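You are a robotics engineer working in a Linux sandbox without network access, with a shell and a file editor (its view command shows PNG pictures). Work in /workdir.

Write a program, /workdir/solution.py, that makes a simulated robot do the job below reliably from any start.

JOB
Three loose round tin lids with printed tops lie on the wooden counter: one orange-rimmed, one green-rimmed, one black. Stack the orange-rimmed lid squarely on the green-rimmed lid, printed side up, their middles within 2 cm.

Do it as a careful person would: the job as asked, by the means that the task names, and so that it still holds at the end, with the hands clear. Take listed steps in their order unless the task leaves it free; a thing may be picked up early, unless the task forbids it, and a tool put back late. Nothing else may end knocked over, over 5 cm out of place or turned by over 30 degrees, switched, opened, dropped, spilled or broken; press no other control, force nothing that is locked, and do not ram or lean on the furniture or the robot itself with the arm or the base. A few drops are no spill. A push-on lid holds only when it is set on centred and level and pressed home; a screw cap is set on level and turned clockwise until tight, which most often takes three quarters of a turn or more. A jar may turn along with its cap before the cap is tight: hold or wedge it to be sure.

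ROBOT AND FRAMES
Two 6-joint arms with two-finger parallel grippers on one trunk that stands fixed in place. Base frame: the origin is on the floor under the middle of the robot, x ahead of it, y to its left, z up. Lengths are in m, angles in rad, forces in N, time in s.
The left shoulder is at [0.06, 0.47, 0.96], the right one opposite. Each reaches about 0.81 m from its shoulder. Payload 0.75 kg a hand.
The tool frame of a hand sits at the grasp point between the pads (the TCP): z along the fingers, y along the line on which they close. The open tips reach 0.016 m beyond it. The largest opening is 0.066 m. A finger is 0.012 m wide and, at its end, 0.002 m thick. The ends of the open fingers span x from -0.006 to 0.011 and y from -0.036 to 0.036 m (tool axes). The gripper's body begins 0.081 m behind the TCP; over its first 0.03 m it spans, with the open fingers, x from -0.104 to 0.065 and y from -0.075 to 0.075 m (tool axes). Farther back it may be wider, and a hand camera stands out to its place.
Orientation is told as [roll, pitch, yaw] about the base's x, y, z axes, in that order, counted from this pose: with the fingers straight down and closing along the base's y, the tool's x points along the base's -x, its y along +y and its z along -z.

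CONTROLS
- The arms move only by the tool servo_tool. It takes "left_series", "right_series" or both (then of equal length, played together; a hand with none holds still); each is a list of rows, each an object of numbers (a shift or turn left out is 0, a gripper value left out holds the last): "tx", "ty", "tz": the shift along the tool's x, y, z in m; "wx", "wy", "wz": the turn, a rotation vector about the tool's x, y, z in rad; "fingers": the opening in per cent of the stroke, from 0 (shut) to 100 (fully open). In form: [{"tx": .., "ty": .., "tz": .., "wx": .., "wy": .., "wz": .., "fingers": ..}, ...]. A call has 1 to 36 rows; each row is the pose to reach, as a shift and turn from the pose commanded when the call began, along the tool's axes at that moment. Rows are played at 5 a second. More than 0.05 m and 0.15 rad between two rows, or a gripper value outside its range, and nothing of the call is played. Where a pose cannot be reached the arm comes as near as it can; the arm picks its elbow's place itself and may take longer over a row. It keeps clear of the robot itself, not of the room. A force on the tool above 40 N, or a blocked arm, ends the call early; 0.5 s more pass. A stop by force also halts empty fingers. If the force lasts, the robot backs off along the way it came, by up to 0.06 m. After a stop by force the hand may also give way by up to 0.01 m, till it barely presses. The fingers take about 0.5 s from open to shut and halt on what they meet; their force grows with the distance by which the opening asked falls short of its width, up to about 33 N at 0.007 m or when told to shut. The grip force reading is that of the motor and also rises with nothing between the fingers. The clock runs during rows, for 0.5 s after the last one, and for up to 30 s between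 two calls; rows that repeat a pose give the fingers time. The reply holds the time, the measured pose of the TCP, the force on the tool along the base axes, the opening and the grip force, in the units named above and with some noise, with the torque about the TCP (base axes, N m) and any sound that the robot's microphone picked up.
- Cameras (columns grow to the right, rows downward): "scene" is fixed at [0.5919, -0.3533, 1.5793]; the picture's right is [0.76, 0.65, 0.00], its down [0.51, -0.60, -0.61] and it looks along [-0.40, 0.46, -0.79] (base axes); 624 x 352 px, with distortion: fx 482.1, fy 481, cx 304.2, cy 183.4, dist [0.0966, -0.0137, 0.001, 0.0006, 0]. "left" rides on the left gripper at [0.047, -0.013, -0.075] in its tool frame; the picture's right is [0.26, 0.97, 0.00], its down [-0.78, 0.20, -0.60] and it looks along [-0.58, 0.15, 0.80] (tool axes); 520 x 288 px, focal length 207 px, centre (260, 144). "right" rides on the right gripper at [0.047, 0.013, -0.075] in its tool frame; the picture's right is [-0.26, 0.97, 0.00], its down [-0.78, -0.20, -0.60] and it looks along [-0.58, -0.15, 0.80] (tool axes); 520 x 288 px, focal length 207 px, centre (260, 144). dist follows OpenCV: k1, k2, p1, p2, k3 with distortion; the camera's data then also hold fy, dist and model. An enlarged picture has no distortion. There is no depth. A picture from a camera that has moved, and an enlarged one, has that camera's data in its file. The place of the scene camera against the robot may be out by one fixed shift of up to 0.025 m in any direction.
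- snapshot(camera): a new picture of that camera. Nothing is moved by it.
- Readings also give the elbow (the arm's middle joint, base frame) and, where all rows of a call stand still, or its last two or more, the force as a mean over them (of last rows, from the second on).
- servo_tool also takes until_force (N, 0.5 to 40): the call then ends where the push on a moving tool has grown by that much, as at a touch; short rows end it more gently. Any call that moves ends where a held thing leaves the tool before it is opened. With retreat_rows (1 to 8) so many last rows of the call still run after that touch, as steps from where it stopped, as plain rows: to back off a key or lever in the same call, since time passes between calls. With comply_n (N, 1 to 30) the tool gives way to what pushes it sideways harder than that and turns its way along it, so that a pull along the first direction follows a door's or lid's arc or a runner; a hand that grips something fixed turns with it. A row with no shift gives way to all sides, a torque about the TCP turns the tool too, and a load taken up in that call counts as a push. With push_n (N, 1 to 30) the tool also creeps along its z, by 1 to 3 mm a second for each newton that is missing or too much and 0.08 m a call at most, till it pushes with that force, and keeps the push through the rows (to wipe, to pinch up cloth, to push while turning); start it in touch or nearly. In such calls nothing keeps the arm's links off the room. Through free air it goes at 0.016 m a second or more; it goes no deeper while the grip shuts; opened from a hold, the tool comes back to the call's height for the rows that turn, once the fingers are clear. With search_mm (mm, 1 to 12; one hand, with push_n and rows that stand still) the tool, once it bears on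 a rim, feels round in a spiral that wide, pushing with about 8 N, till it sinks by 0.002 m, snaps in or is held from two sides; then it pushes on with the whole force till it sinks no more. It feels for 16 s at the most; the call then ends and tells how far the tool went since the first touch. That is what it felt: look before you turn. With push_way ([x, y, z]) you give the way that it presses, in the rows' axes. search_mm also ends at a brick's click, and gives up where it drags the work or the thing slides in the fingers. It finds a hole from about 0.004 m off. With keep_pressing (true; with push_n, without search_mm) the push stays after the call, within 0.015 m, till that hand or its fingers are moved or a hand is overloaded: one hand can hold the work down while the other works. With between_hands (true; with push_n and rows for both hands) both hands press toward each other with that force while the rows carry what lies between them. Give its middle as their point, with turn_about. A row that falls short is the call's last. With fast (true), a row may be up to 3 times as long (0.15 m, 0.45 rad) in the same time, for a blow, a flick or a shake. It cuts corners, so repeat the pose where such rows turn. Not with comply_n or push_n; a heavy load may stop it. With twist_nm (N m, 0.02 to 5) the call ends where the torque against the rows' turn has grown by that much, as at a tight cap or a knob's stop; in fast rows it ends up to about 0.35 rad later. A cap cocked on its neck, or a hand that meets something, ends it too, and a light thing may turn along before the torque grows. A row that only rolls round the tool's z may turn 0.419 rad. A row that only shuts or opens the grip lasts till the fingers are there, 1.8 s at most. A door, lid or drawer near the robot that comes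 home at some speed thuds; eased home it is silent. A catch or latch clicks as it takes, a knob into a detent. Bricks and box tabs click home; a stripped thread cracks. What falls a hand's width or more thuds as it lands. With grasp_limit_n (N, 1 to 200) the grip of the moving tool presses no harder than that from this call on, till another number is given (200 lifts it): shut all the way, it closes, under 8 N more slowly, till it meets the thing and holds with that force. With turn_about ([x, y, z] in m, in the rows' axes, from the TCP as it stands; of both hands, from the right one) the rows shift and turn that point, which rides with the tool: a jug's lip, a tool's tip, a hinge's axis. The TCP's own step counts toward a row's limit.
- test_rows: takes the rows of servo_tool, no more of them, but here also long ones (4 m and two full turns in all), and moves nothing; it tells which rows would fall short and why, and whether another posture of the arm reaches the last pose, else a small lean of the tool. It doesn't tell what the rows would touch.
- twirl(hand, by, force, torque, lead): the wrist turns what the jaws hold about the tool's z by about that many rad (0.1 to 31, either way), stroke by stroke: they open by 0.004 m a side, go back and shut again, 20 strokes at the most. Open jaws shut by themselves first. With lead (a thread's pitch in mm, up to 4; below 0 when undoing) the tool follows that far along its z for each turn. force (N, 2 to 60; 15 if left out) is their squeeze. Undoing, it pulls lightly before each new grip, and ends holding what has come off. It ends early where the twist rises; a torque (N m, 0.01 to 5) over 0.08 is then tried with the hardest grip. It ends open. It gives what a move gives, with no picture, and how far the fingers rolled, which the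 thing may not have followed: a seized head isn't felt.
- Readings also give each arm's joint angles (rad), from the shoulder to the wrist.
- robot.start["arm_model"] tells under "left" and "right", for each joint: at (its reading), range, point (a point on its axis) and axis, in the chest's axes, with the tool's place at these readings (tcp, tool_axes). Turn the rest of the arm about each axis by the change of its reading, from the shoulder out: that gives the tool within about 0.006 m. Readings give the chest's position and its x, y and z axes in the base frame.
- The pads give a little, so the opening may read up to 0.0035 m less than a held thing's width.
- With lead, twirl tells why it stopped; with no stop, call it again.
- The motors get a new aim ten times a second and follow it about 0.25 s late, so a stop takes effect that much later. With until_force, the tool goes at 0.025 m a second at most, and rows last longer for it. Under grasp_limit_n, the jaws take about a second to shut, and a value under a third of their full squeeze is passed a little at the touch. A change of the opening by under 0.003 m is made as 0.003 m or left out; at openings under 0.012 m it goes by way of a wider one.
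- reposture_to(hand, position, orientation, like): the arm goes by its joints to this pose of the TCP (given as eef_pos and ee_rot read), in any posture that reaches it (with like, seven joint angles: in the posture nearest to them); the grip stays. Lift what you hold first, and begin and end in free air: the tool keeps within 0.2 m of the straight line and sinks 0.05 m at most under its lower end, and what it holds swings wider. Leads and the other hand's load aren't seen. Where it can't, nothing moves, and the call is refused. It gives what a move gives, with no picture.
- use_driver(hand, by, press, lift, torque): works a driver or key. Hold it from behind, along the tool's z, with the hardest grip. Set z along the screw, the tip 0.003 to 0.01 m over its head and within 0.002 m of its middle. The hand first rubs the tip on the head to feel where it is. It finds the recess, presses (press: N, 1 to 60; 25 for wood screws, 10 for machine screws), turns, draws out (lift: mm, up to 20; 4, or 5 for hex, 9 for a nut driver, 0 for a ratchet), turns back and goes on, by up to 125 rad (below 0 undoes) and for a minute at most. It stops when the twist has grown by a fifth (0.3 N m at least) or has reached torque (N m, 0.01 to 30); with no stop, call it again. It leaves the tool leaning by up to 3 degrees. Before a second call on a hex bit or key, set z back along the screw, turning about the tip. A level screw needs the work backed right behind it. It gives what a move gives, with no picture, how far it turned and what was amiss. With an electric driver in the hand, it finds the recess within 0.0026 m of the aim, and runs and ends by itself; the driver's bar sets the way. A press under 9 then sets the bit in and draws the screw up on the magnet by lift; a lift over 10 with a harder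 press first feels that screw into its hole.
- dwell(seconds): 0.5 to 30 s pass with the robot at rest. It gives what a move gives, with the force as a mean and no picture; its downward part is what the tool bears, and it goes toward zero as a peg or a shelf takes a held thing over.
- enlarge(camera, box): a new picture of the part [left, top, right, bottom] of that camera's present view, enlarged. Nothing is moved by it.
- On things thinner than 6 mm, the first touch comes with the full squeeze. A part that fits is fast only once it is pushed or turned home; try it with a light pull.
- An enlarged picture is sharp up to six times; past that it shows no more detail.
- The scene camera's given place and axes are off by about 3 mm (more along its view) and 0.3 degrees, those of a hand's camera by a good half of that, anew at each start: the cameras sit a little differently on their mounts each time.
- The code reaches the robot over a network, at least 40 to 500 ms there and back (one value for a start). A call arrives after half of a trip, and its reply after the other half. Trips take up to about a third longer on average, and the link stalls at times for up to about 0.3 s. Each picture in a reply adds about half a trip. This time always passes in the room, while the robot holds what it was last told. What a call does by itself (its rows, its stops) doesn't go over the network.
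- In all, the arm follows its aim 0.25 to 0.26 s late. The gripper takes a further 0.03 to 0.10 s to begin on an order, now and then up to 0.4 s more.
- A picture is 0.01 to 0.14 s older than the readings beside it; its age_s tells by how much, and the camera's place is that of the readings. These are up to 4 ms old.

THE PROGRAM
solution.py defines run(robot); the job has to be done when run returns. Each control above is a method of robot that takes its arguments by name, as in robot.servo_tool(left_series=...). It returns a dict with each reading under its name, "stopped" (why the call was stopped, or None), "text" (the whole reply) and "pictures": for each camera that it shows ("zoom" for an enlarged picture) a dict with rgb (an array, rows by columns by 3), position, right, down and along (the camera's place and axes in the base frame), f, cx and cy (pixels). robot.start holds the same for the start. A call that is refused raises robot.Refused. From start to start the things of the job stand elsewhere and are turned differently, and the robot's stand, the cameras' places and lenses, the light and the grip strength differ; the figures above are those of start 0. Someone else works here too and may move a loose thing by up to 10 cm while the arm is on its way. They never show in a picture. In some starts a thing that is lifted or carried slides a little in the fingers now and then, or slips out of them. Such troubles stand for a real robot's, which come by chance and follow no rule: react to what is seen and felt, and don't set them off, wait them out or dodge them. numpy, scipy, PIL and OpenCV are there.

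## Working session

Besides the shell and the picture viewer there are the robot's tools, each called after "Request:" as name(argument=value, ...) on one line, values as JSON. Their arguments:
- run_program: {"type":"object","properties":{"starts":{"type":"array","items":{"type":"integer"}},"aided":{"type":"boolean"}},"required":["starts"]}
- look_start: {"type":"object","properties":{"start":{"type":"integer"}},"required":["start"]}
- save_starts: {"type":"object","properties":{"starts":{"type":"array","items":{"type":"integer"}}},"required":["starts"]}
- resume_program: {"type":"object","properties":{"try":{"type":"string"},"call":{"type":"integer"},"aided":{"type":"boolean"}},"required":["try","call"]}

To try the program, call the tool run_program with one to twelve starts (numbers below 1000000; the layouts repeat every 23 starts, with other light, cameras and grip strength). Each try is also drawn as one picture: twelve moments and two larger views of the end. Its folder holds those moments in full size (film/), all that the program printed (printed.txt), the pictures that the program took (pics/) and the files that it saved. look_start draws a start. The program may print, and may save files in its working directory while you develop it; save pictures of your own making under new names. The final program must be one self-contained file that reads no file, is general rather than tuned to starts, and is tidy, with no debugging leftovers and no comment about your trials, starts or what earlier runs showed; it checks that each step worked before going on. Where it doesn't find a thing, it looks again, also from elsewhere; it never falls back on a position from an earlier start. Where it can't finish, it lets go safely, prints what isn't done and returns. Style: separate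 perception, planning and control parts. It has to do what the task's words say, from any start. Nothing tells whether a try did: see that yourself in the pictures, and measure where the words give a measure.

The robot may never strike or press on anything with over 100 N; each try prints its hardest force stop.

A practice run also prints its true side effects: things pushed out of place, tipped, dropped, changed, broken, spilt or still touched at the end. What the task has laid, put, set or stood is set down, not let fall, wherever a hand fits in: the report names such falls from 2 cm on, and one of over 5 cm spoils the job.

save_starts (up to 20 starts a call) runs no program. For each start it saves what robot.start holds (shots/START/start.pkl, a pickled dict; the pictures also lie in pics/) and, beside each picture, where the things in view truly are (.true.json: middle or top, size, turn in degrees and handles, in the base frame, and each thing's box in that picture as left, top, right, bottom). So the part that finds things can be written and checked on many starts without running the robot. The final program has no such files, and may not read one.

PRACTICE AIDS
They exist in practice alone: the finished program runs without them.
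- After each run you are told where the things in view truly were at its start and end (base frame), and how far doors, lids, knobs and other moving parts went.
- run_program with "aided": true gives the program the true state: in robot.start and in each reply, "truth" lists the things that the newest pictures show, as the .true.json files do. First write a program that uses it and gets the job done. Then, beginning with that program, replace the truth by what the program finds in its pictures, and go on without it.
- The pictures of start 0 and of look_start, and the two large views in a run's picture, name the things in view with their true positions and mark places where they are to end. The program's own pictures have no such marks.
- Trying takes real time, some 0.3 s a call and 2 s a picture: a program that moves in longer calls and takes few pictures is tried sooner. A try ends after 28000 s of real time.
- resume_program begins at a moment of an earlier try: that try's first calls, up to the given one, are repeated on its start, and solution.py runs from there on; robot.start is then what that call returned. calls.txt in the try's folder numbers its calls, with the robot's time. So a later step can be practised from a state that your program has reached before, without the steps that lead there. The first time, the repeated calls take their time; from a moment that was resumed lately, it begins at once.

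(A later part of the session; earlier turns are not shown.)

Request:
run_program(starts=[1,2,5,6,9,22], aided=true)

```text
start 1: the program ran to its end; ended at 17 s after 18 calls; force stops 0; side effects: none; picture: runs/004_start1/film.png
truly, at the start (base frame, m): tin lid middle [0.52, 0.033, 0.904], turned 0.0 degrees; tin lid middle [0.45, -0.047, 0.904], turned 0.0 degrees; heart sticker pack middle [0.54, -0.315, 0.909], turned 90.0 degrees; customer tray middle [0.54, -0.33, 0.91], turned 0.0 degrees; tin lid middle [0.6, -0.087, 0.904], turned 0.0 degrees; fish sticker pack middle [0.54, -0.415, 0.909], turned 90.0 degrees
truly, at the end (base frame, m): tin lid middle [0.52, 0.033, 0.904], turned 0.0 degrees; tin lid middle [0.45, -0.047, 0.904], turned 0.0 degrees; tin lid middle [0.6, -0.087, 0.904], turned 0.0 degrees; heart sticker pack middle [0.54, -0.315, 0.909], turned 90.0 degrees; squishy toy middle [0.75, 0.059, 0.926]; fish sticker pack middle [0.54, -0.415, 0.909], turned 90.0 degrees; customer tray middle [0.54, -0.33, 0.91], turned 0.0 degrees; card reader middle [0.77, -0.11, 0.917], turned 0.0 degrees; card reader power switch middle [0.77, -0.16, 0.95], turned to 70.0 degrees (shut 0.0, open 70.0); rolls drawer middle [0.644, -0.293, 0.735], slid to 0.0 (shut 0.0, open 0.475)
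truly, parts that move: card reader power switch turns from 0 (shut) to 70 (open) degrees: 70 at the start, 70 to 70 on the way, 70 at the end; rolls drawer slides from 0 (shut) to 475 (open) mm: 0 at the start, 0 to 0 on the way, 0 at the end
[189, 269, 308, 336] 5.28 times; it has an f, cx and cy of its own
[187, 210, 296, 272] 5.65 times; it has an f, cx and cy of its own
park t 2.8 cmd [ 0.28 -0.4   1.12] err mm [ 3.3  2.2 -1.1] rot deg [ 0.29 -0.   -0.  ] F [10.7, 4.4, 6.5] w 0.066 0.0 None []
h0.11 t 5.2 cmd [0.4417 0.1074 1.0279] err mm [-2.  -1.1 -7.5] rot deg [0.28 0.65 0.07] F [9.6, -10.6, 3.7] w 0.066 0.0 None []
h0.06 t 6.9 cmd [0.4852 0.0661 0.9779] err mm [-4.6  2.8  4.2] rot deg [-0.04  0.32  0.19] F [-12.5, 12.8, -2.4] w 0.066 0.1 None []
h0.025 t 8.3 cmd [0.5055 0.0468 0.9429] err mm [-3.5  2.2  1.7] rot deg [0.   0.36 0.19] F [-14.4, 12.8, -0.2] w 0.066 0.1 None []
up t 9.7 cmd [0.5055 0.0468 1.0029] err mm [ -0.9  -0.4 -10. ] rot deg [0.44 0.97 0.02] F [-8.8, 8.1, -7.1] w 0.066 0.0 None []
h0.11 t 11.6 cmd [0.385  0.0392 1.0279] err mm [  2.4   0.9 -12.4] rot deg [1.2  1.22 0.12] F [14.0, -15.2, 2.8] w 0.066 0.1 None []
h0.06 t 13.2 cmd [ 0.4211 -0.0087  0.9779] err mm [-1.5  3.1  2.5] rot deg [0.08 0.43 0.09] F [-10.5, 16.3, -2.9] w 0.066 0.1 None []
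h0.025 t 14.7 cmd [ 0.438  -0.031   0.9429] err mm [-1.7  4.1  4.2] rot deg [0.08 0.43 0.09] F [-12.0, 17.1, -1.3] w 0.066 0.1 None []
up t 16.2 cmd [ 0.438  -0.031   1.0029] err mm [-0.2  1.1 -4.6] rot deg [ 0.08  0.43 -0.08] F [-13.4, 15.3, -7.2] w 0.066 0.0 None []
['stopped', 'text', 'taken', 'truth', 'pictures']

start 2: the program ran to its end; ended at 24 s after 18 calls; force stops 0; side effects: none; picture: runs/004_start2/film.png
truly, at the start (base frame, m): tin lid middle [0.52, -0.11, 0.904], turned 0.0 degrees; tin lid middle [0.45, -0.19, 0.904], turned 0.0 degrees; tin lid middle [0.6, -0.23, 0.904], turned 0.0 degrees; heart sticker pack middle [0.54, -0.415, 0.909], turned 90.0 degrees; customer tray middle [0.54, -0.43, 0.91], turned 0.0 degrees
truly, at the end (base frame, m): tin lid middle [0.52, -0.11, 0.904], turned 0.0 degrees; tin lid middle [0.45, -0.19, 0.904], turned 0.0 degrees; tin lid middle [0.6, -0.23, 0.904], turned 0.0 degrees; heart sticker pack middle [0.54, -0.415, 0.909], turned 90.0 degrees; customer tray middle [0.54, -0.43, 0.91], turned 0.0 degrees; card reader middle [0.77, -0.21, 0.917], turned 0.0 degrees; fish sticker pack middle [0.54, -0.515, 0.909], turned 90.0 degrees; card reader power switch middle [0.77, -0.26, 0.95], turned to 70.0 degrees (shut 0.0, open 70.0); squishy toy middle [0.75, -0.041, 0.926]; gift card middle [0.78, -0.45, 0.9], turned 8.0 degrees
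truly, parts that move: card reader power switch turns from 0 (shut) to 70 (open) degrees: 70 at the start, 70 to 70 on the way, 70 at the end; rolls drawer slides from 0 (shut) to 475 (open) mm: 0 at the start, 0 to 0 on the way, 0 at the end
[161, 261, 293, 335] 4.77 times; it has an f, cx and cy of its own
[157, 213, 274, 279] 5.30 times; it has an f, cx and cy of its own
park t 4.6 cmd [0.28 0.4  1.12] err mm [ 1.4  0.3 -1. ] rot deg [-0.86 -0.    0.  ] F [10.7, -4.6, 5.6] w 0.066 0.2 None []
h0.11 t 7.3 cmd [ 0.4349 -0.1766  1.0279] err mm [-0.4 -0.1  8.7] rot deg [ 0.48 -0.38 -0.15] F [1.2, 1.9, 7.0] w 0.066 0.1 None []
h0.06 t 9.6 cmd [ 0.4822 -0.1396  0.9779] err mm [-1.9 -2.   1.4] rot deg [-0.08  0.34 -0.15] F [-13.0, -9.3, -1.6] w 0.066 0.0 None []
h0.025 t 11.9 cmd [ 0.5042 -0.1223  0.9429] err mm [-2.  -2.2  1.4] rot deg [-0.11  0.39 -0.15] F [-13.8, -9.6, 0.6] w 0.066 0.1 None []
up t 14.1 cmd [ 0.5042 -0.1223  1.0029] err mm [  1.7  -0.5 -17.7] rot deg [-1.1   1.66 -0.26] F [-0.1, -0.8, -8.1] w 0.066 0.0 None []
h0.11 t 16.6 cmd [ 0.3623 -0.253   1.0279] err mm [ 2.   3.6 -4.3] rot deg [-0.1   0.39  0.22] F [10.4, 7.8, 1.5] w 0.066 0.0 None []
h0.06 t 19.1 cmd [ 0.411  -0.218   0.9779] err mm [-3.2 -1.4 -1.3] rot deg [-0.03  0.3   0.22] F [-10.2, -7.0, -1.0] w 0.066 0.0 None []
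h0.025 t 21.2 cmd [ 0.4338 -0.2017  0.9429] err mm [-4.1 -1.  -0.7] rot deg [-0.03  0.3   0.22] F [-10.5, -7.9, 0.6] w 0.066 0.1 None []
up t 23.4 cmd [ 0.4338 -0.2017  1.0029] err mm [ -1.7   0.4 -16.3] rot deg [-0.84  1.34  0.07] F [0.5, -1.1, -8.7] w 0.066 0.0 None []
['stopped', 'text', 'taken', 'truth', 'pictures']

start 5: the program ran to its end; ended at 19 s after 18 calls; force stops 0; side effects: none; picture: runs/004_start5/film.png
truly, at the start (base frame, m): tin lid middle [0.53, 0.02, 0.904], turned 0.0 degrees; tin lid middle [0.46, -0.06, 0.904], turned 0.0 degrees; heart sticker pack middle [0.49, -0.365, 0.909], turned 90.0 degrees; customer tray middle [0.49, -0.38, 0.91], turned 0.0 degrees; tin lid middle [0.61, -0.1, 0.904], turned 0.0 degrees; fish sticker pack middle [0.49, -0.465, 0.909], turned 90.0 degrees
truly, at the end (base frame, m): tin lid middle [0.53, 0.02, 0.904], turned 0.0 degrees; tin lid middle [0.46, -0.06, 0.904], turned 0.0 degrees; tin lid middle [0.61, -0.1, 0.904], turned 0.0 degrees; squishy toy middle [0.7, 0.009, 0.926]; heart sticker pack middle [0.49, -0.365, 0.909], turned 90.0 degrees; customer tray middle [0.49, -0.38, 0.91], turned 0.0 degrees; fish sticker pack middle [0.49, -0.465, 0.909], turned 90.0 degrees; card reader middle [0.72, -0.16, 0.917], turned 0.0 degrees; card reader power switch middle [0.72, -0.21, 0.95], turned to 70.0 degrees (shut 0.0, open 70.0); quarter coin middle [0.81, -0.007, 0.905], turned -46.0 degrees; quarter coin middle [0.85, -0.008, 0.905], turned 29.0 degrees; coin dish middle [0.85, -0.01, 0.907], turned 0.0 degrees; rolls drawer middle [0.594, -0.343, 0.735], slid to 0.0 (shut 0.0, open 0.475)
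truly, parts that move: card reader power switch turns from 0 (shut) to 70 (open) degrees: 70 at the start, 70 to 70 on the way, 70 at the end; rolls drawer slides from 0 (shut) to 475 (open) mm: 0 at the start, 0 to 0 on the way, 0 at the end
[120, 174, 200, 219] 7.80 times; it has an f, cx and cy of its own
[141, 150, 215, 191] 8.56 times; it has an f, cx and cy of its own
park t 3.2 cmd [ 0.28 -0.4   1.12] err mm [ 1.  -0.4 -1. ] rot deg [ 0.52  0.4  -0.06] F [10.0, 4.5, 4.8] w 0.066 0.1 None []
h0.11 t 8.2 cmd [0.452  0.0947 1.0279] err mm [-1.7  4.2 -7.8] rot deg [1.55 0.31 0.03] F [-12.5, 13.3, -4.5] w 0.066 0.1 None []
h0.06 t 9.8 cmd [0.4953 0.0532 0.9779] err mm [-2.4  4.6 -7.6] rot deg [1.63 0.39 0.03] F [-14.9, 13.9, -2.5] w 0.066 0.1 None []
h0.025 t 11.2 cmd [0.5156 0.0338 0.9429] err mm [-2.4  4.3 -9.1] rot deg [1.67 0.51 0.06] F [-15.5, 15.6, -1.6] w 0.066 0.0 None []
up t 12.6 cmd [0.5156 0.0338 1.0029] err mm [  0.3   2.1 -16.5] rot deg [1.82 0.6  0.25] F [-15.3, 15.1, -8.0] w 0.066 0.3 None []
h0.11 t 14.4 cmd [0.3949 0.0262 1.0279] err mm [  1.7   0.5 -25.9] rot deg [ 2.8   0.9  -0.04] F [14.1, -18.2, 4.0] w 0.066 0.0 None []
h0.06 t 16.0 cmd [ 0.4311 -0.0217  0.9779] err mm [ -2.4   4.6 -10. ] rot deg [ 1.74  0.12 -0.02] F [-13.8, 17.9, -3.2] w 0.066 0.0 None []
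h0.025 t 17.4 cmd [ 0.448  -0.044   0.9429] err mm [ -2.4   4.8 -12.2] rot deg [ 1.93  0.25 -0.03] F [-15.2, 20.2, -2.0] w 0.066 0.1 None []
up t 18.8 cmd [ 0.448  -0.044   1.0029] err mm [ -0.4   2.5 -12.4] rot deg [1.45 0.03 0.15] F [-18.3, 24.1, -7.7] w 0.066 0.1 None []
['stopped', 'text', 'taken', 'truth', 'pictures']

start 6: the program ran to its end; ended at 20 s after 18 calls; force stops 0; side effects: none; picture: runs/004_start6/film.png
truly, at the start (base frame, m): tin lid middle [0.57, 0.057, 0.904], turned 0.0 degrees; tin lid middle [0.5, -0.023, 0.904], turned 0.0 degrees; tin lid middle [0.65, -0.063, 0.904], turned 0.0 degrees; heart sticker pack middle [0.59, -0.365, 0.909], turned 90.0 degrees
truly, at the end (base frame, m): tin lid middle [0.57, 0.057, 0.904], turned 0.0 degrees; tin lid middle [0.5, -0.023, 0.904], turned 0.0 degrees; tin lid middle [0.65, -0.063, 0.904], turned 0.0 degrees; squishy toy middle [0.8, 0.009, 0.926]; heart sticker pack middle [0.59, -0.365, 0.909], turned 90.0 degrees; customer tray middle [0.59, -0.38, 0.91], turned 0.0 degrees; fish sticker pack middle [0.59, -0.465, 0.909], turned 90.0 degrees; card reader middle [0.82, -0.16, 0.917], turned 0.0 degrees; card reader power switch middle [0.82, -0.21, 0.95], turned to 70.0 degrees (shut 0.0, open 70.0)
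truly, parts that move: card reader power switch turns from 0 (shut) to 70 (open) degrees: 70 at the start, 70 to 70 on the way, 70 at the end
[161, 263, 289, 335] 4.90 times; it has an f, cx and cy of its own
[177, 211, 292, 275] 5.46 times; it has an f, cx and cy of its own
park t 3.8 cmd [ 0.28 -0.4   1.12] err mm [ 3.8  0.3 -2.6] rot deg [ 0.8   0.4  -0.01] F [12.4, 5.0, 7.2] w 0.066 0.1 None []
h0.11 t 6.4 cmd [0.4861 0.125  1.0279] err mm [-2.7  0.2  4.6] rot deg [-0.24 -0.06  0.01] F [-6.1, 3.7, 2.0] w 0.066 0.1 None []
h0.06 t 8.3 cmd [0.5327 0.0872 0.9779] err mm [-2.   1.7  2.7] rot deg [-0.17  0.11  0.1 ] F [-14.9, 12.6, -2.7] w 0.066 0.0 None []
h0.025 t 10.1 cmd [0.5545 0.0696 0.9429] err mm [-0.9  1.4  3.3] rot deg [-0.1  0.2  0.1] F [-16.4, 13.9, -1.3] w 0.066 0.1 None []
up t 11.8 cmd [0.5545 0.0696 1.0029] err mm [-1.   0.  -1.9] rot deg [-0.06  0.16 -0.1 ] F [-17.6, 14.1, -7.4] w 0.066 0.1 None []
h0.11 t 13.7 cmd [0.4281 0.0576 1.0279] err mm [  2.3  -0.2 -13.8] rot deg [1.25 1.32 0.1 ] F [15.8, -16.6, 4.0] w 0.066 0.0 None []
h0.06 t 15.7 cmd [0.468  0.0128 0.9779] err mm [-1.5  3.3  3.1] rot deg [ 0.15  0.14 -0.05] F [-13.1, 15.6, -1.6] w 0.066 0.0 None []
h0.025 t 17.4 cmd [ 0.4867 -0.0081  0.9429] err mm [-0.6  3.   2.3] rot deg [ 0.2   0.18 -0.05] F [-13.8, 17.1, -0.9] w 0.066 0.1 None []
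up t 19.1 cmd [ 0.4867 -0.0081  1.0029] err mm [-0.8  1.3  1.1] rot deg [-0.06 -0.05 -0.16] F [-17.3, 19.7, -7.5] w 0.066 0.0 None []
['stopped', 'text', 'taken', 'truth', 'pictures']

start 9: the program ran to its end; ended at 14 s after 17 calls; force stops 0; side effects: none; picture: runs/004_start9/film.png
truly, at the start (base frame, m): tin lid middle [0.374, 0.291, 0.904], turned 45.0 degrees; tin lid middle [0.381, 0.185, 0.904], turned 45.0 degrees; squishy toy middle [0.488, 0.502, 0.926]; tin lid middle [0.515, 0.262, 0.904], turned 45.0 degrees; card reader middle [0.622, 0.396, 0.917], turned 45.0 degrees; card reader power switch middle [0.658, 0.361, 0.95], turned to 70.0 degrees (shut 0.0, open 70.0); quarter coin middle [0.578, 0.568, 0.905], turned -1.0 degrees
truly, at the end (base frame, m): tin lid middle [0.374, 0.291, 0.904], turned 45.0 degrees; tin lid middle [0.381, 0.185, 0.904], turned 45.0 degrees; tin lid middle [0.515, 0.262, 0.904], turned 45.0 degrees; heart sticker pack middle [0.605, 0.088, 0.909], turned 135.0 degrees; customer tray middle [0.615, 0.078, 0.91], turned 45.0 degrees; card reader middle [0.622, 0.396, 0.917], turned 45.0 degrees; fish sticker pack middle [0.675, 0.018, 0.909], turned 135.0 degrees; rolls drawer middle [0.663, 0.177, 0.735], slid to 0.0 (shut 0.0, open 0.475); gift card middle [0.799, 0.233, 0.9], turned 53.0 degrees
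truly, parts that move: card reader power switch turns from 0 (shut) to 70 (open) degrees: 70 at the start, 70 to 70 on the way, 70 at the end; rolls drawer slides from 0 (shut) to 475 (open) mm: 0 at the start, 0 to 0 on the way, 0 at the end
[290, 283, 378, 333] 7.14 times; it has an f, cx and cy of its own
[264, 242, 347, 289] 7.52 times; it has an f, cx and cy of its own
h0.11 t 2.8 cmd [0.2802 0.3445 1.0279] err mm [ 1.3  0.9 -1. ] rot deg [0.37 0.16 0.32] F [8.7, -3.5, 7.2] w 0.0659 0.0 None []
h0.06 t 4.7 cmd [0.3323 0.3148 0.9779] err mm [-3.   1.7 -1.3] rot deg [ 0.22 -0.02  0.01] F [-8.2, 3.1, -1.5] w 0.0659 0.0 None []
h0.025 t 6.2 cmd [0.3566 0.3009 0.9429] err mm [-3.4  1.3 -1.3] rot deg [ 0.23  0.1  -0.25] F [-10.7, 4.8, -0.5] w 0.0659 0.1 None []
up t 7.8 cmd [0.3566 0.3009 1.0029] err mm [-1.2  1.  -9.5] rot deg [0.8  0.9  0.03] F [0.4, -1.7, -10.1] w 0.0659 0.0 None []
h0.11 t 9.2 cmd [0.3002 0.2567 1.0279] err mm [ 0.2  2.6 -9.9] rot deg [0.78 0.88 0.29] F [1.8, -1.3, -9.1] w 0.0659 0.1 None []
h0.06 t 11.0 cmd [0.3451 0.2169 0.9779] err mm [-1.7  3.6 -2.2] rot deg [0.25 0.28 0.12] F [-9.0, 8.5, -1.8] w 0.0659 0.1 None []
h0.025 t 12.6 cmd [0.366  0.1983 0.9429] err mm [-1.6  3.7 -1.5] rot deg [0.33 0.37 0.06] F [-8.2, 8.7, 0.3] w 0.0659 0.1 None []
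up t 14.1 cmd [0.366  0.1983 1.0029] err mm [ -0.1   2.3 -13.8] rot deg [1.35 1.22 0.23] F [0.8, 0.1, -9.3] w 0.0659 0.1 None []
['stopped', 'text', 'taken', 'truth', 'pictures']

start 22: the program ran to its end; ended at 13 s after 17 calls; force stops 0; side effects: none; picture: runs/004_start22/film.png
truly, at the start (base frame, m): tin lid middle [0.47, -0.061, 0.904], turned 0.0 degrees; tin lid middle [0.4, -0.141, 0.904], turned 0.0 degrees; heart sticker pack middle [0.49, -0.365, 0.909], turned 90.0 degrees; customer tray middle [0.49, -0.38, 0.91], turned 0.0 degrees; fish sticker pack middle [0.49, -0.465, 0.909], turned 90.0 degrees; tin lid middle [0.55, -0.181, 0.904], turned 0.0 degrees; card reader power switch middle [0.72, -0.21, 0.95], turned to 70.0 degrees (shut 0.0, open 70.0); card reader middle [0.72, -0.16, 0.917], turned 0.0 degrees; gift card middle [0.73, -0.4, 0.9], turned 8.0 degrees
truly, at the end (base frame, m): tin lid middle [0.47, -0.061, 0.904], turned 0.0 degrees; tin lid middle [0.4, -0.141, 0.904], turned 0.0 degrees; tin lid middle [0.55, -0.181, 0.904], turned 0.0 degrees; heart sticker pack middle [0.49, -0.365, 0.909], turned 90.0 degrees; customer tray middle [0.49, -0.38, 0.91], turned 0.0 degrees; fish sticker pack middle [0.49, -0.465, 0.909], turned 90.0 degrees; card reader power switch middle [0.72, -0.21, 0.95], turned to 70.0 degrees (shut 0.0, open 70.0); card reader middle [0.72, -0.16, 0.917], turned 0.0 degrees; squishy toy middle [0.7, 0.009, 0.926]; gift card middle [0.73, -0.4, 0.9], turned 8.0 degrees
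truly, parts that move: card reader power switch turns from 0 (shut) to 70 (open) degrees: 70 at the start, 70 to 70 on the way, 70 at the end
[338, 201, 424, 250] 7.14 times; it has an f, cx and cy of its own
[359, 234, 453, 287] 6.60 times; it has an f, cx and cy of its own
h0.11 t 2.6 cmd [ 0.3935 -0.1373  1.0279] err mm [ 1.  -3.1  5.2] rot deg [-0.15 -0.27 -0.41] F [2.0, 1.2, 4.0] w 0.066 0.0 None []
h0.06 t 4.0 cmd [ 0.436  -0.0949  0.9779] err mm [-2.8 -2.9  1.7] rot deg [-0.45  0.17 -0.12] F [-9.8, -9.3, -1.0] w 0.066 0.0 None []
h0.025 t 5.3 cmd [ 0.4558 -0.0751  0.9429] err mm [-1.2 -1.8  1.7] rot deg [-0.52  0.17 -0.1 ] F [-11.7, -10.5, -0.3] w 0.066 0.0 None []
up t 6.6 cmd [ 0.4558 -0.0751  1.0029] err mm [  0.1  -0.6 -15.8] rot deg [-1.66  1.31 -0.03] F [-0.8, 0.4, -9.0] w 0.066 0.1 None []
h0.11 t 8.7 cmd [ 0.3224 -0.2161  1.0279] err mm [ 1.   3.1 -3.2] rot deg [-0.44  0.1   0.2 ] F [10.1, 8.1, 1.2] w 0.066 0.2 None []
h0.06 t 10.2 cmd [ 0.3655 -0.1744  0.9779] err mm [-5.1 -1.3  0.3] rot deg [-0.4   0.06  0.32] F [-8.8, -7.2, -0.7] w 0.066 0.1 None []
h0.025 t 11.4 cmd [ 0.3856 -0.1549  0.9429] err mm [-4.  -2.6  1.3] rot deg [-0.47 -0.01  0.15] F [-9.7, -7.8, -0.3] w 0.066 0.0 None []
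up t 12.7 cmd [ 0.3856 -0.1549  1.0029] err mm [ -2.6  -2.2 -10.5] rot deg [-1.35  0.89  0.15] F [-0.5, 0.4, -9.2] w 0.066 0.0 None []
['stopped', 'text', 'taken', 'truth', 'pictures']
```

```bash
cd /workdir; cat > /tmp/mont2.py <<'E'
import pickle, numpy as np, cv2, sys, glob
rows=[]
for s in [1,2,5,6,9,22]:
    L=pickle.load(open(f'runs/004_start{s}/log.pkl','rb'))
    ims=[]
    for tag,_,_,r in L:
        if tag.startswith('scenezoom'):
            im=r['pictures']['zoom']['rgb']; h,w=im.shape[:2]; im=im[:,(w-h)//2:(w+h)//2]
            ims.append(cv2.resize(im,(200,200))[:,:,::-1])
        if tag in('snap_o_0.11','snap_o_0.025','snap_g_0.06'):
            im=list(r['pictures'].values())[0]['rgb']
            ims.append(cv2.resize(im,(361,200))[:,:,::-1])
    rows.append(np.hstack(ims))
cv2.imwrite('/tmp/a.png',np.vstack(rows))
E
python3 /tmp/mont2.py
```

```text
(no output)
```

View /tmp/a.png

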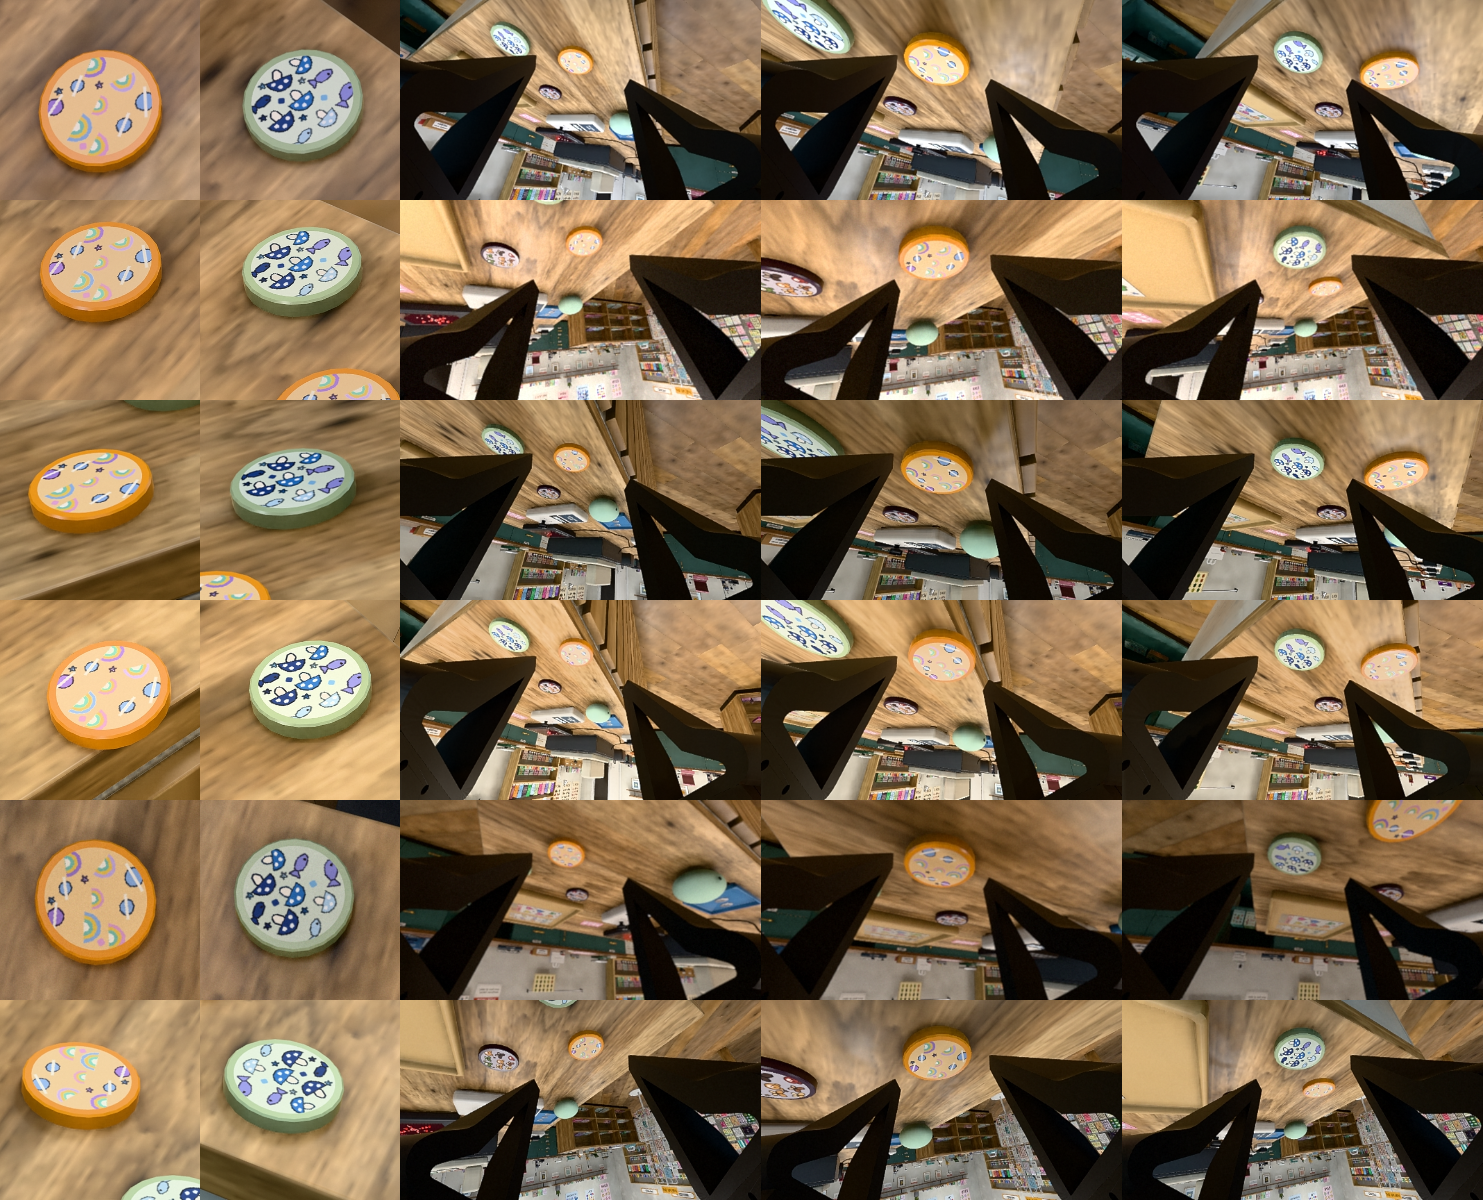

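```bash
cd /workdir; cat > /tmp/v.py <<'E'
import pickle, numpy as np, cv2
def get(s,t):
    L=pickle.load(open(f'runs/004_start{s}/log.pkl','rb'))
    r=[x[3] for x in L if x[0]==t][0]
    return list(r['pictures'].values())[0]
def feats(im):
    f=im.astype(np.float32)+8
    o=np.log(f[...,0]/f[...,2]); g=np.log(f[...,1]/f[...,0]); y=np.log(f[...,1]/f[...,2])
    n=lambda a,lo,hi: cv2.cvtColor(np.clip((a-lo)/(hi-lo)*255,0,255).astype(np.uint8),cv2.COLOR_GRAY2BGR)
    return np.hstack([im[:,:,::-1],n(o,0,1.8),n(g,-0.5,0.3),n(y,0,1.2)])
rows=[]
for s,t,box in [(6,'scenezoom_o',(170,40,450,300)),(6,'scenezoom_g',(200,40,480,300)),(6,'snap_o_0.025',(190,20,330,150)),(6,'snap_g_0.06',(190,20,330,150))]:
    im=get(s,t)['rgb'][box[1]:box[3],box[0]:box[2]]
    rows.append(feats(cv2.resize(im,(378,351),interpolation=cv2.INTER_CUBIC)))
cv2.imwrite('/tmp/a.png',np.vstack(rows))
E
python3 /tmp/v.py
```

```text
(no output)
```

View /tmp/a.png

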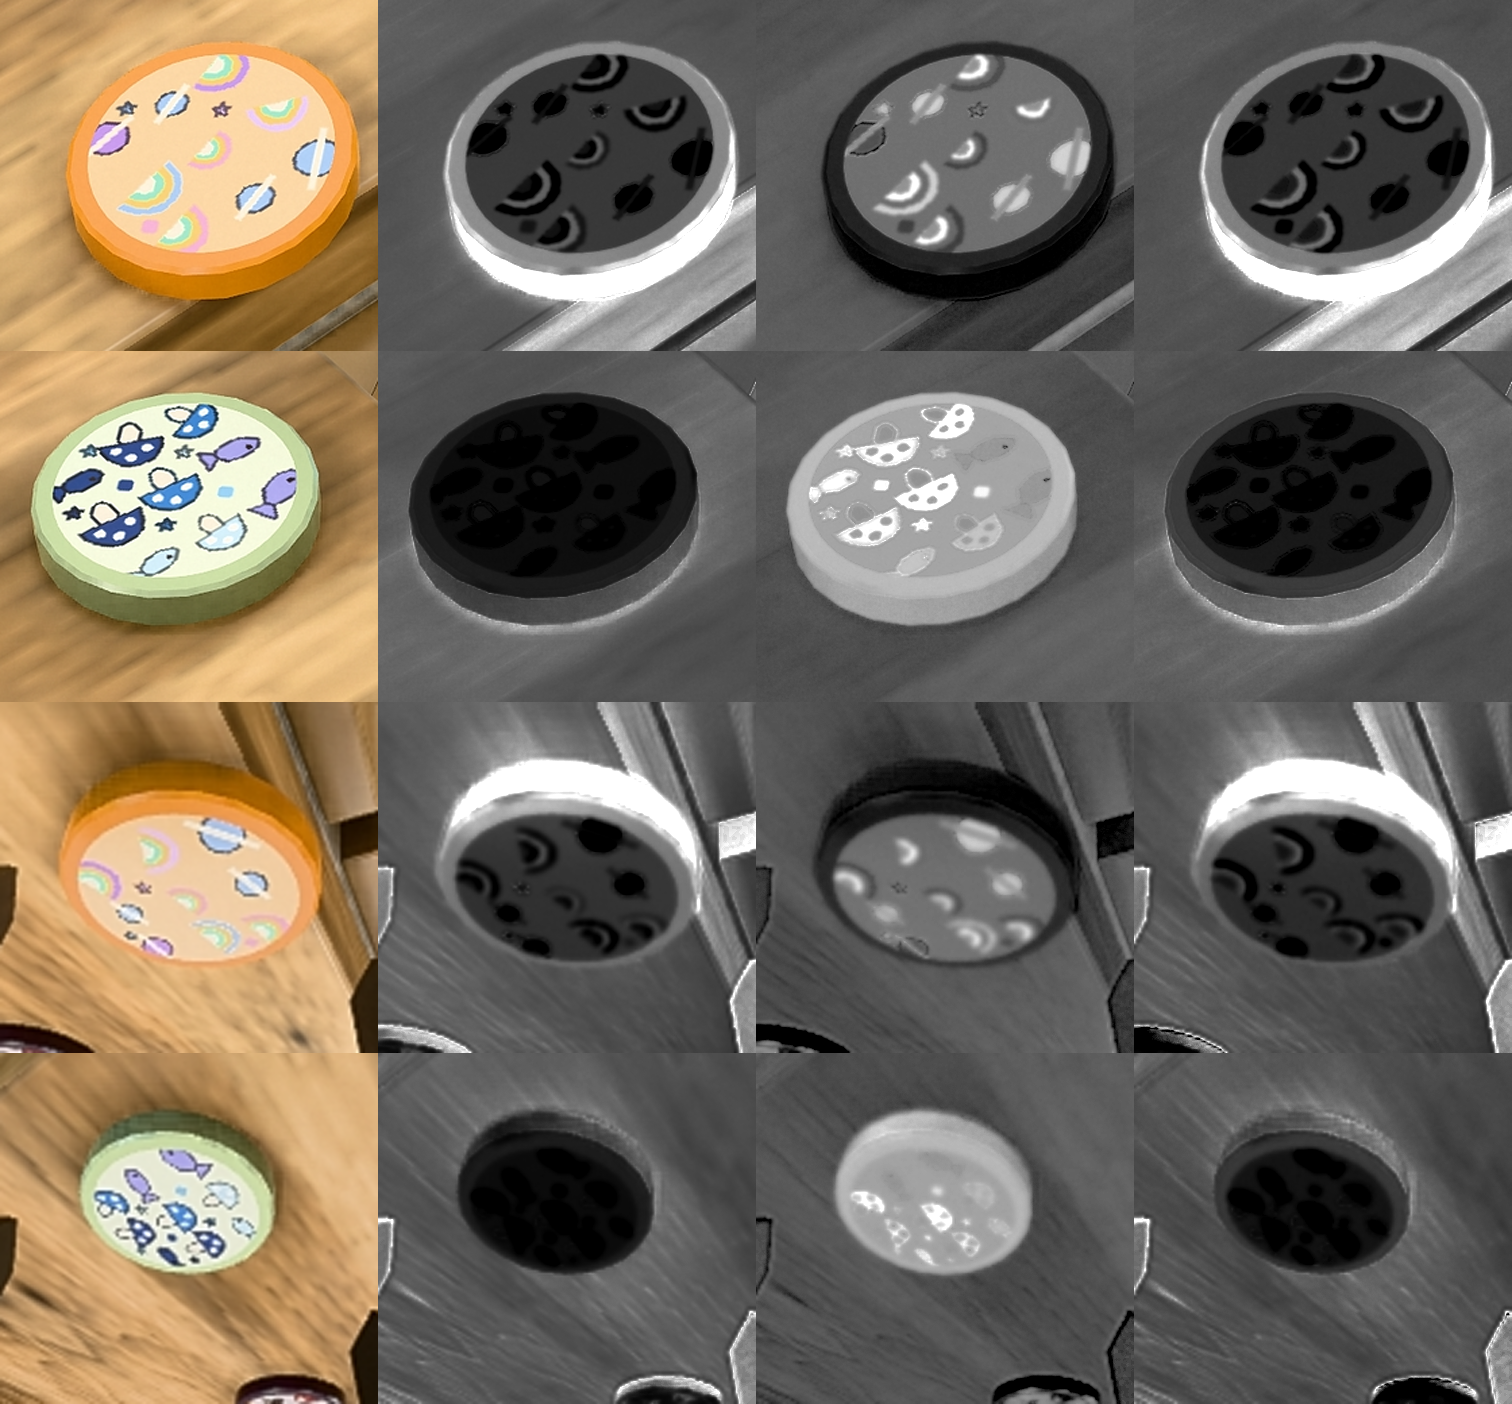

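```bash
cd /workdir; cat > dev/perc.py <<'E'
from dataclasses import dataclass
import cv2
import numpy as np
from scipy.ndimage import gaussian_filter1d, map_coordinates
from scipy.spatial.transform import Rotation

UP = np.array([0.0, 0.0, 1.0])
LID_RADIUS = 0.0295
LID_HEIGHT = 0.0085
PRINT_RADIUS = 0.0255
CHAMFER = 0.001

def unit(v):
    return v / np.linalg.norm(v, axis=-1, keepdims=True)

def turn(rotvec):
    return Rotation.from_rotvec(rotvec).as_matrix()

class View:
    def __init__(self, picture):
        self.origin = np.array(picture["position"], float)
        u, _, vt = np.linalg.svd([picture[k] for k in ("right", "down", "along")])
        self.axes = u @ vt
        self.focal = np.array([picture["f"], picture.get("fy", picture["f"])])
        self.middle = np.array([picture["cx"], picture["cy"]]) - 0.5
        self.dist = picture.get("dist")
        self.rgb = np.asarray(picture["rgb"], np.float32)
        log = np.log(cv2.GaussianBlur(self.rgb, (0, 0), 0.6) + 8.0)
        self.channels = {"hue": log[..., 1] - log[..., 0], "blue": log[..., 2], "light": log[..., 1]}
        self.free = np.ones(self.rgb.shape[:2], np.uint8)

    def project(self, points):
        local = (points - self.origin) @ self.axes.T
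        xy = local[..., :2] / np.maximum(local[..., 2:], 1e-3)
        if self.dist is not None:
            k1, k2, p1, p2, k3 = self.dist
            x, y = np.clip(xy[..., 0], -1.5, 1.5), np.clip(xy[..., 1], -1.5, 1.5)
            r2 = x * x + y * y
            gain = 1 + r2 * (k1 + r2 * (k2 + r2 * k3))
            xy = np.stack([x * gain + 2 * p1 * x * y + p2 * (r2 + 2 * x * x),
                           y * gain + p1 * (r2 + 2 * y * y) + 2 * p2 * x * y], -1)
        return xy * self.focal + self.middle

    def scale_at(self, point):
        return self.focal[0] / max((point - self.origin) @ self.axes[2], 1e-3)

    @staticmethod
    def sample(image, pixels):
        return map_coordinates(image, [pixels[..., 1], pixels[..., 0]], order=1, mode="nearest")

    def sees(self, pixels):
        return map_coordinates(self.free, [pixels[..., 1], pixels[..., 0]], order=0) > 0

    def hide(self, points):
        hull = cv2.convexHull(np.clip(self.project(points), -5000, 5000).round().astype(np.int32))
        cv2.fillConvexPoly(self.free, hull, 0)

    def find_edges(self, image, pixels, normals, reach):
        """Offset and steepness of the best rise of image along each normal."""
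        steps = np.arange(-reach - 1.5, reach + 1.51, 0.5)
        profile = self.sample(image, pixels[:, None] + steps[:, None] * normals[:, None])
        slope = 2 * gaussian_filter1d(profile, 1.2, axis=1, order=1, mode="nearest")
        peaks = (slope[:, 1:-1] >= slope[:, :-2]) & (slope[:, 1:-1] > slope[:, 2:])
        merit = np.where(peaks, slope[:, 1:-1] * np.exp(-0.5 * (steps[1:-1] / reach) ** 2), 0)
        rows, best = np.arange(len(pixels)), merit.argmax(1) + 1
        a, b, c = (slope[rows, best + k] for k in (-1, 0, 1))
        offset = steps[best] + 0.25 * np.clip((a - c) / np.minimum(a - 2 * b + c, -1e-9), -1, 1)
        return offset, np.where(merit.max(1) > 0, b, 0)

@dataclass
class Lid:
    top: np.ndarray
    normal: np.ndarray
    support: float = 0.0
    seen: float = 0.0

    def frame(self):
        a = unit(np.cross([0.0, 1.0, 0.0], self.normal))
        return np.column_stack([a, np.cross(self.normal, a), self.normal])

EDGES = {"orange": (("hue", -1), ("hue", 1)), "green": (("blue", -1), ("hue", -1)), "black": (("light", -1), ("light", 1))}
ANGLES = np.linspace(0, 2 * np.pi, 96, endpoint=False)
CIRCLE = np.column_stack([np.cos(ANGLES), np.sin(ANGLES), 0 * ANGLES])

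def contours(lid, eye):
    eye = (eye - lid.top) @ lid.frame()
    profile = np.array([[LID_RADIUS - CHAMFER, 0], [LID_RADIUS, -CHAMFER], [LID_RADIUS, -LID_HEIGHT]])
    across = np.column_stack([np.full(len(CIRCLE), eye[2]), LID_RADIUS - CIRCLE @ eye])
    radius, level = profile[(across @ profile.T).argmax(1)].T
    return CIRCLE * PRINT_RADIUS, CIRCLE * radius[:, None] + np.outer(level, UP)

def fit_lid(view, colour, guess, tilt_sd, reaches=(0.006, 0.004, 0.002, 0.001, 0.0), height_sd=1.0, dbg=None):
    base = guess.frame()
    tangents = np.tile(np.cross(UP, CIRCLE), (2, 1))
    def pose(x):
        return guess.top + x[:3], turn(base[:, :2] @ x[3:]) @ base
    def pixels_of(x, model):
        top, frame = pose(x)
        return view.project(top + model @ frame.T)
    prior = np.zeros((3, 5))
    prior[0, 3] = prior[1, 4] = 1 / tilt_sd
    prior[2, :3] = guess.normal / height_sd
    x = np.zeros(5)
    for reach in reaches:
        top, frame = pose(x)
        reach = max(2.0, reach * view.scale_at(top))
        model = np.vstack(contours(Lid(top, frame[:, 2]), view.origin))
        pixels = pixels_of(x, model)
        along = unit(pixels_of(x, model + 1e-4 * tangents) - pixels)
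        normals = np.column_stack([-along[:, 1], along[:, 0]])
        offset, steep = np.zeros((2, len(model)))
        for part, (channel, sign) in zip(np.split(np.arange(len(model)), 2), EDGES[colour]):
            offset[part], steep[part] = view.find_edges(sign * view.channels[channel], pixels[part], normals[part], reach)
        found = pixels + offset[:, None] * normals
        visible = view.sees(pixels + 2 * normals) & view.sees(pixels - 2 * normals)
        usable = visible & (steep > 0.012) & view.sees(found)
        if usable.sum() < 16:
            return None
        def misses(x):
            return ((pixels_of(x, model) - found) * normals).sum(1)
        for _ in range(4):
            miss = misses(x)
            jacobian = np.column_stack([(misses(x + d) - miss) / 1e-5 for d in 1e-5 * np.eye(5)])
            weight = usable / np.sqrt(1 + (miss / (0.25 * reach)) ** 2) / (0.75 * reach)
            x = x - np.linalg.lstsq(np.vstack([jacobian * weight[:, None], prior]), np.r_[miss * weight, prior @ x], rcond=None)[0]
        if np.linalg.norm(x[:3]) > 0.4 * np.linalg.norm(guess.top - view.origin):
            return None
    top, frame = pose(x)
    close = usable & (np.abs(misses(x)) < max(0.6, 0.0004 * view.scale_at(top)))
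    if dbg is not None: dbg.update(pix=pixels_of(x, model), found=found, close=close, miss=misses(x), usable=usable, steep=steep, model=model)
    return Lid(top, frame[:, 2], close.sum() / visible.sum(), visible.mean())
E
cat > /tmp/t1.py <<'E'
import sys; sys.path.insert(0,'/workdir/dev')
import perc; from perc import *
import pickle
np.set_printoptions(precision=2,suppress=True,linewidth=160)
data=[]
for s in [1,2,5,6,9,22]:
    L=pickle.load(open(f'runs/004_start{s}/log.pkl','rb'))
    lids=[np.array(t['centre'])+[0,0,0.0045] for t in L[0][3]['truth'] if t['name']=='tin lid']
    for tag,_,_,r in L:
        if tag.startswith('scenezoom'):
            c='orange' if tag[-1]=='o' else 'green'; P=lids[c=='green']
            v=View(r['pictures']['zoom'])
            best=None
            for dx in (-.02,-.01,0,.01,.02):
              for dy in (-.02,-.01,0,.01,.02):
                f=fit_lid(v,c,Lid(P+[dx,dy,0],UP),0.01)
                if f and (best is None or f.support>best.support): best=f
            data.append((s,c,v,best,P))
from scipy.optimize import minimize
def cost(p,show=False):
    perc.PRINT_RADIUS,perc.LID_HEIGHT,perc.CHAMFER=p/1000
    tot=[]
    for s,c,v,b,P in data:
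        d={}; f=fit_lid(v,c,Lid(b.top,UP),0.005 if not show else 0.1,reaches=(0.001,0.001,0),dbg=d)
        m=d['miss'][d['usable']]; tot.append(np.mean(np.log(1+(m/0.5)**2)))
        if show: print(s,c,(f.top-P)*1000,np.degrees(f.normal[:2]),round(f.support,2),np.median(np.abs(m)).round(2))
    return np.mean(tot)
r=minimize(cost,[25.5,8.5,1.0],method='Nelder-Mead',options=dict(xatol=0.02,fatol=1e-3,maxfev=120)); print(r.x,r.fun); cost(r.x,True)
E
python3 /tmp/t1.py
```

```text
[25.06  9.25  0.98] 0.528666979932941
1 orange [ 5.09  7.79 14.38] [-0.54 -0.81] 0.97 0.37
1 green [ 3.6   6.42 10.02] [-0.16 -0.21] 0.93 0.18
2 orange [-7.51 -2.05 15.99] [-0.61 -0.45] 0.98 0.29
2 green [-10.64  -5.02  11.41] [-0.22 -0.24] 0.95 0.26
5 orange [ 1.27  3.57 11.02] [-0.23  0.19] 0.96 0.17
5 green [0.21 0.96 9.1 ] [-0.26  0.07] 0.94 0.24
6 orange [-1.88  8.76 16.14] [-0.27 -0.37] 0.96 0.32
6 green [-2.86  7.26 14.11] [-0.07 -0.19] 0.95 0.23
9 orange [ 4.06 -2.23 12.14] [ 0.16 -1.69] 0.96 0.35
9 green [ 3.33 -3.91  6.12] [-0.14 -0.13] 0.92 0.19
22 orange [-0.67 13.37  7.02] [ 0.32 -0.11] 0.99 0.22
22 green [ 0.99 13.32  5.58] [ 0.23 -0.24] 0.94 0.26
```

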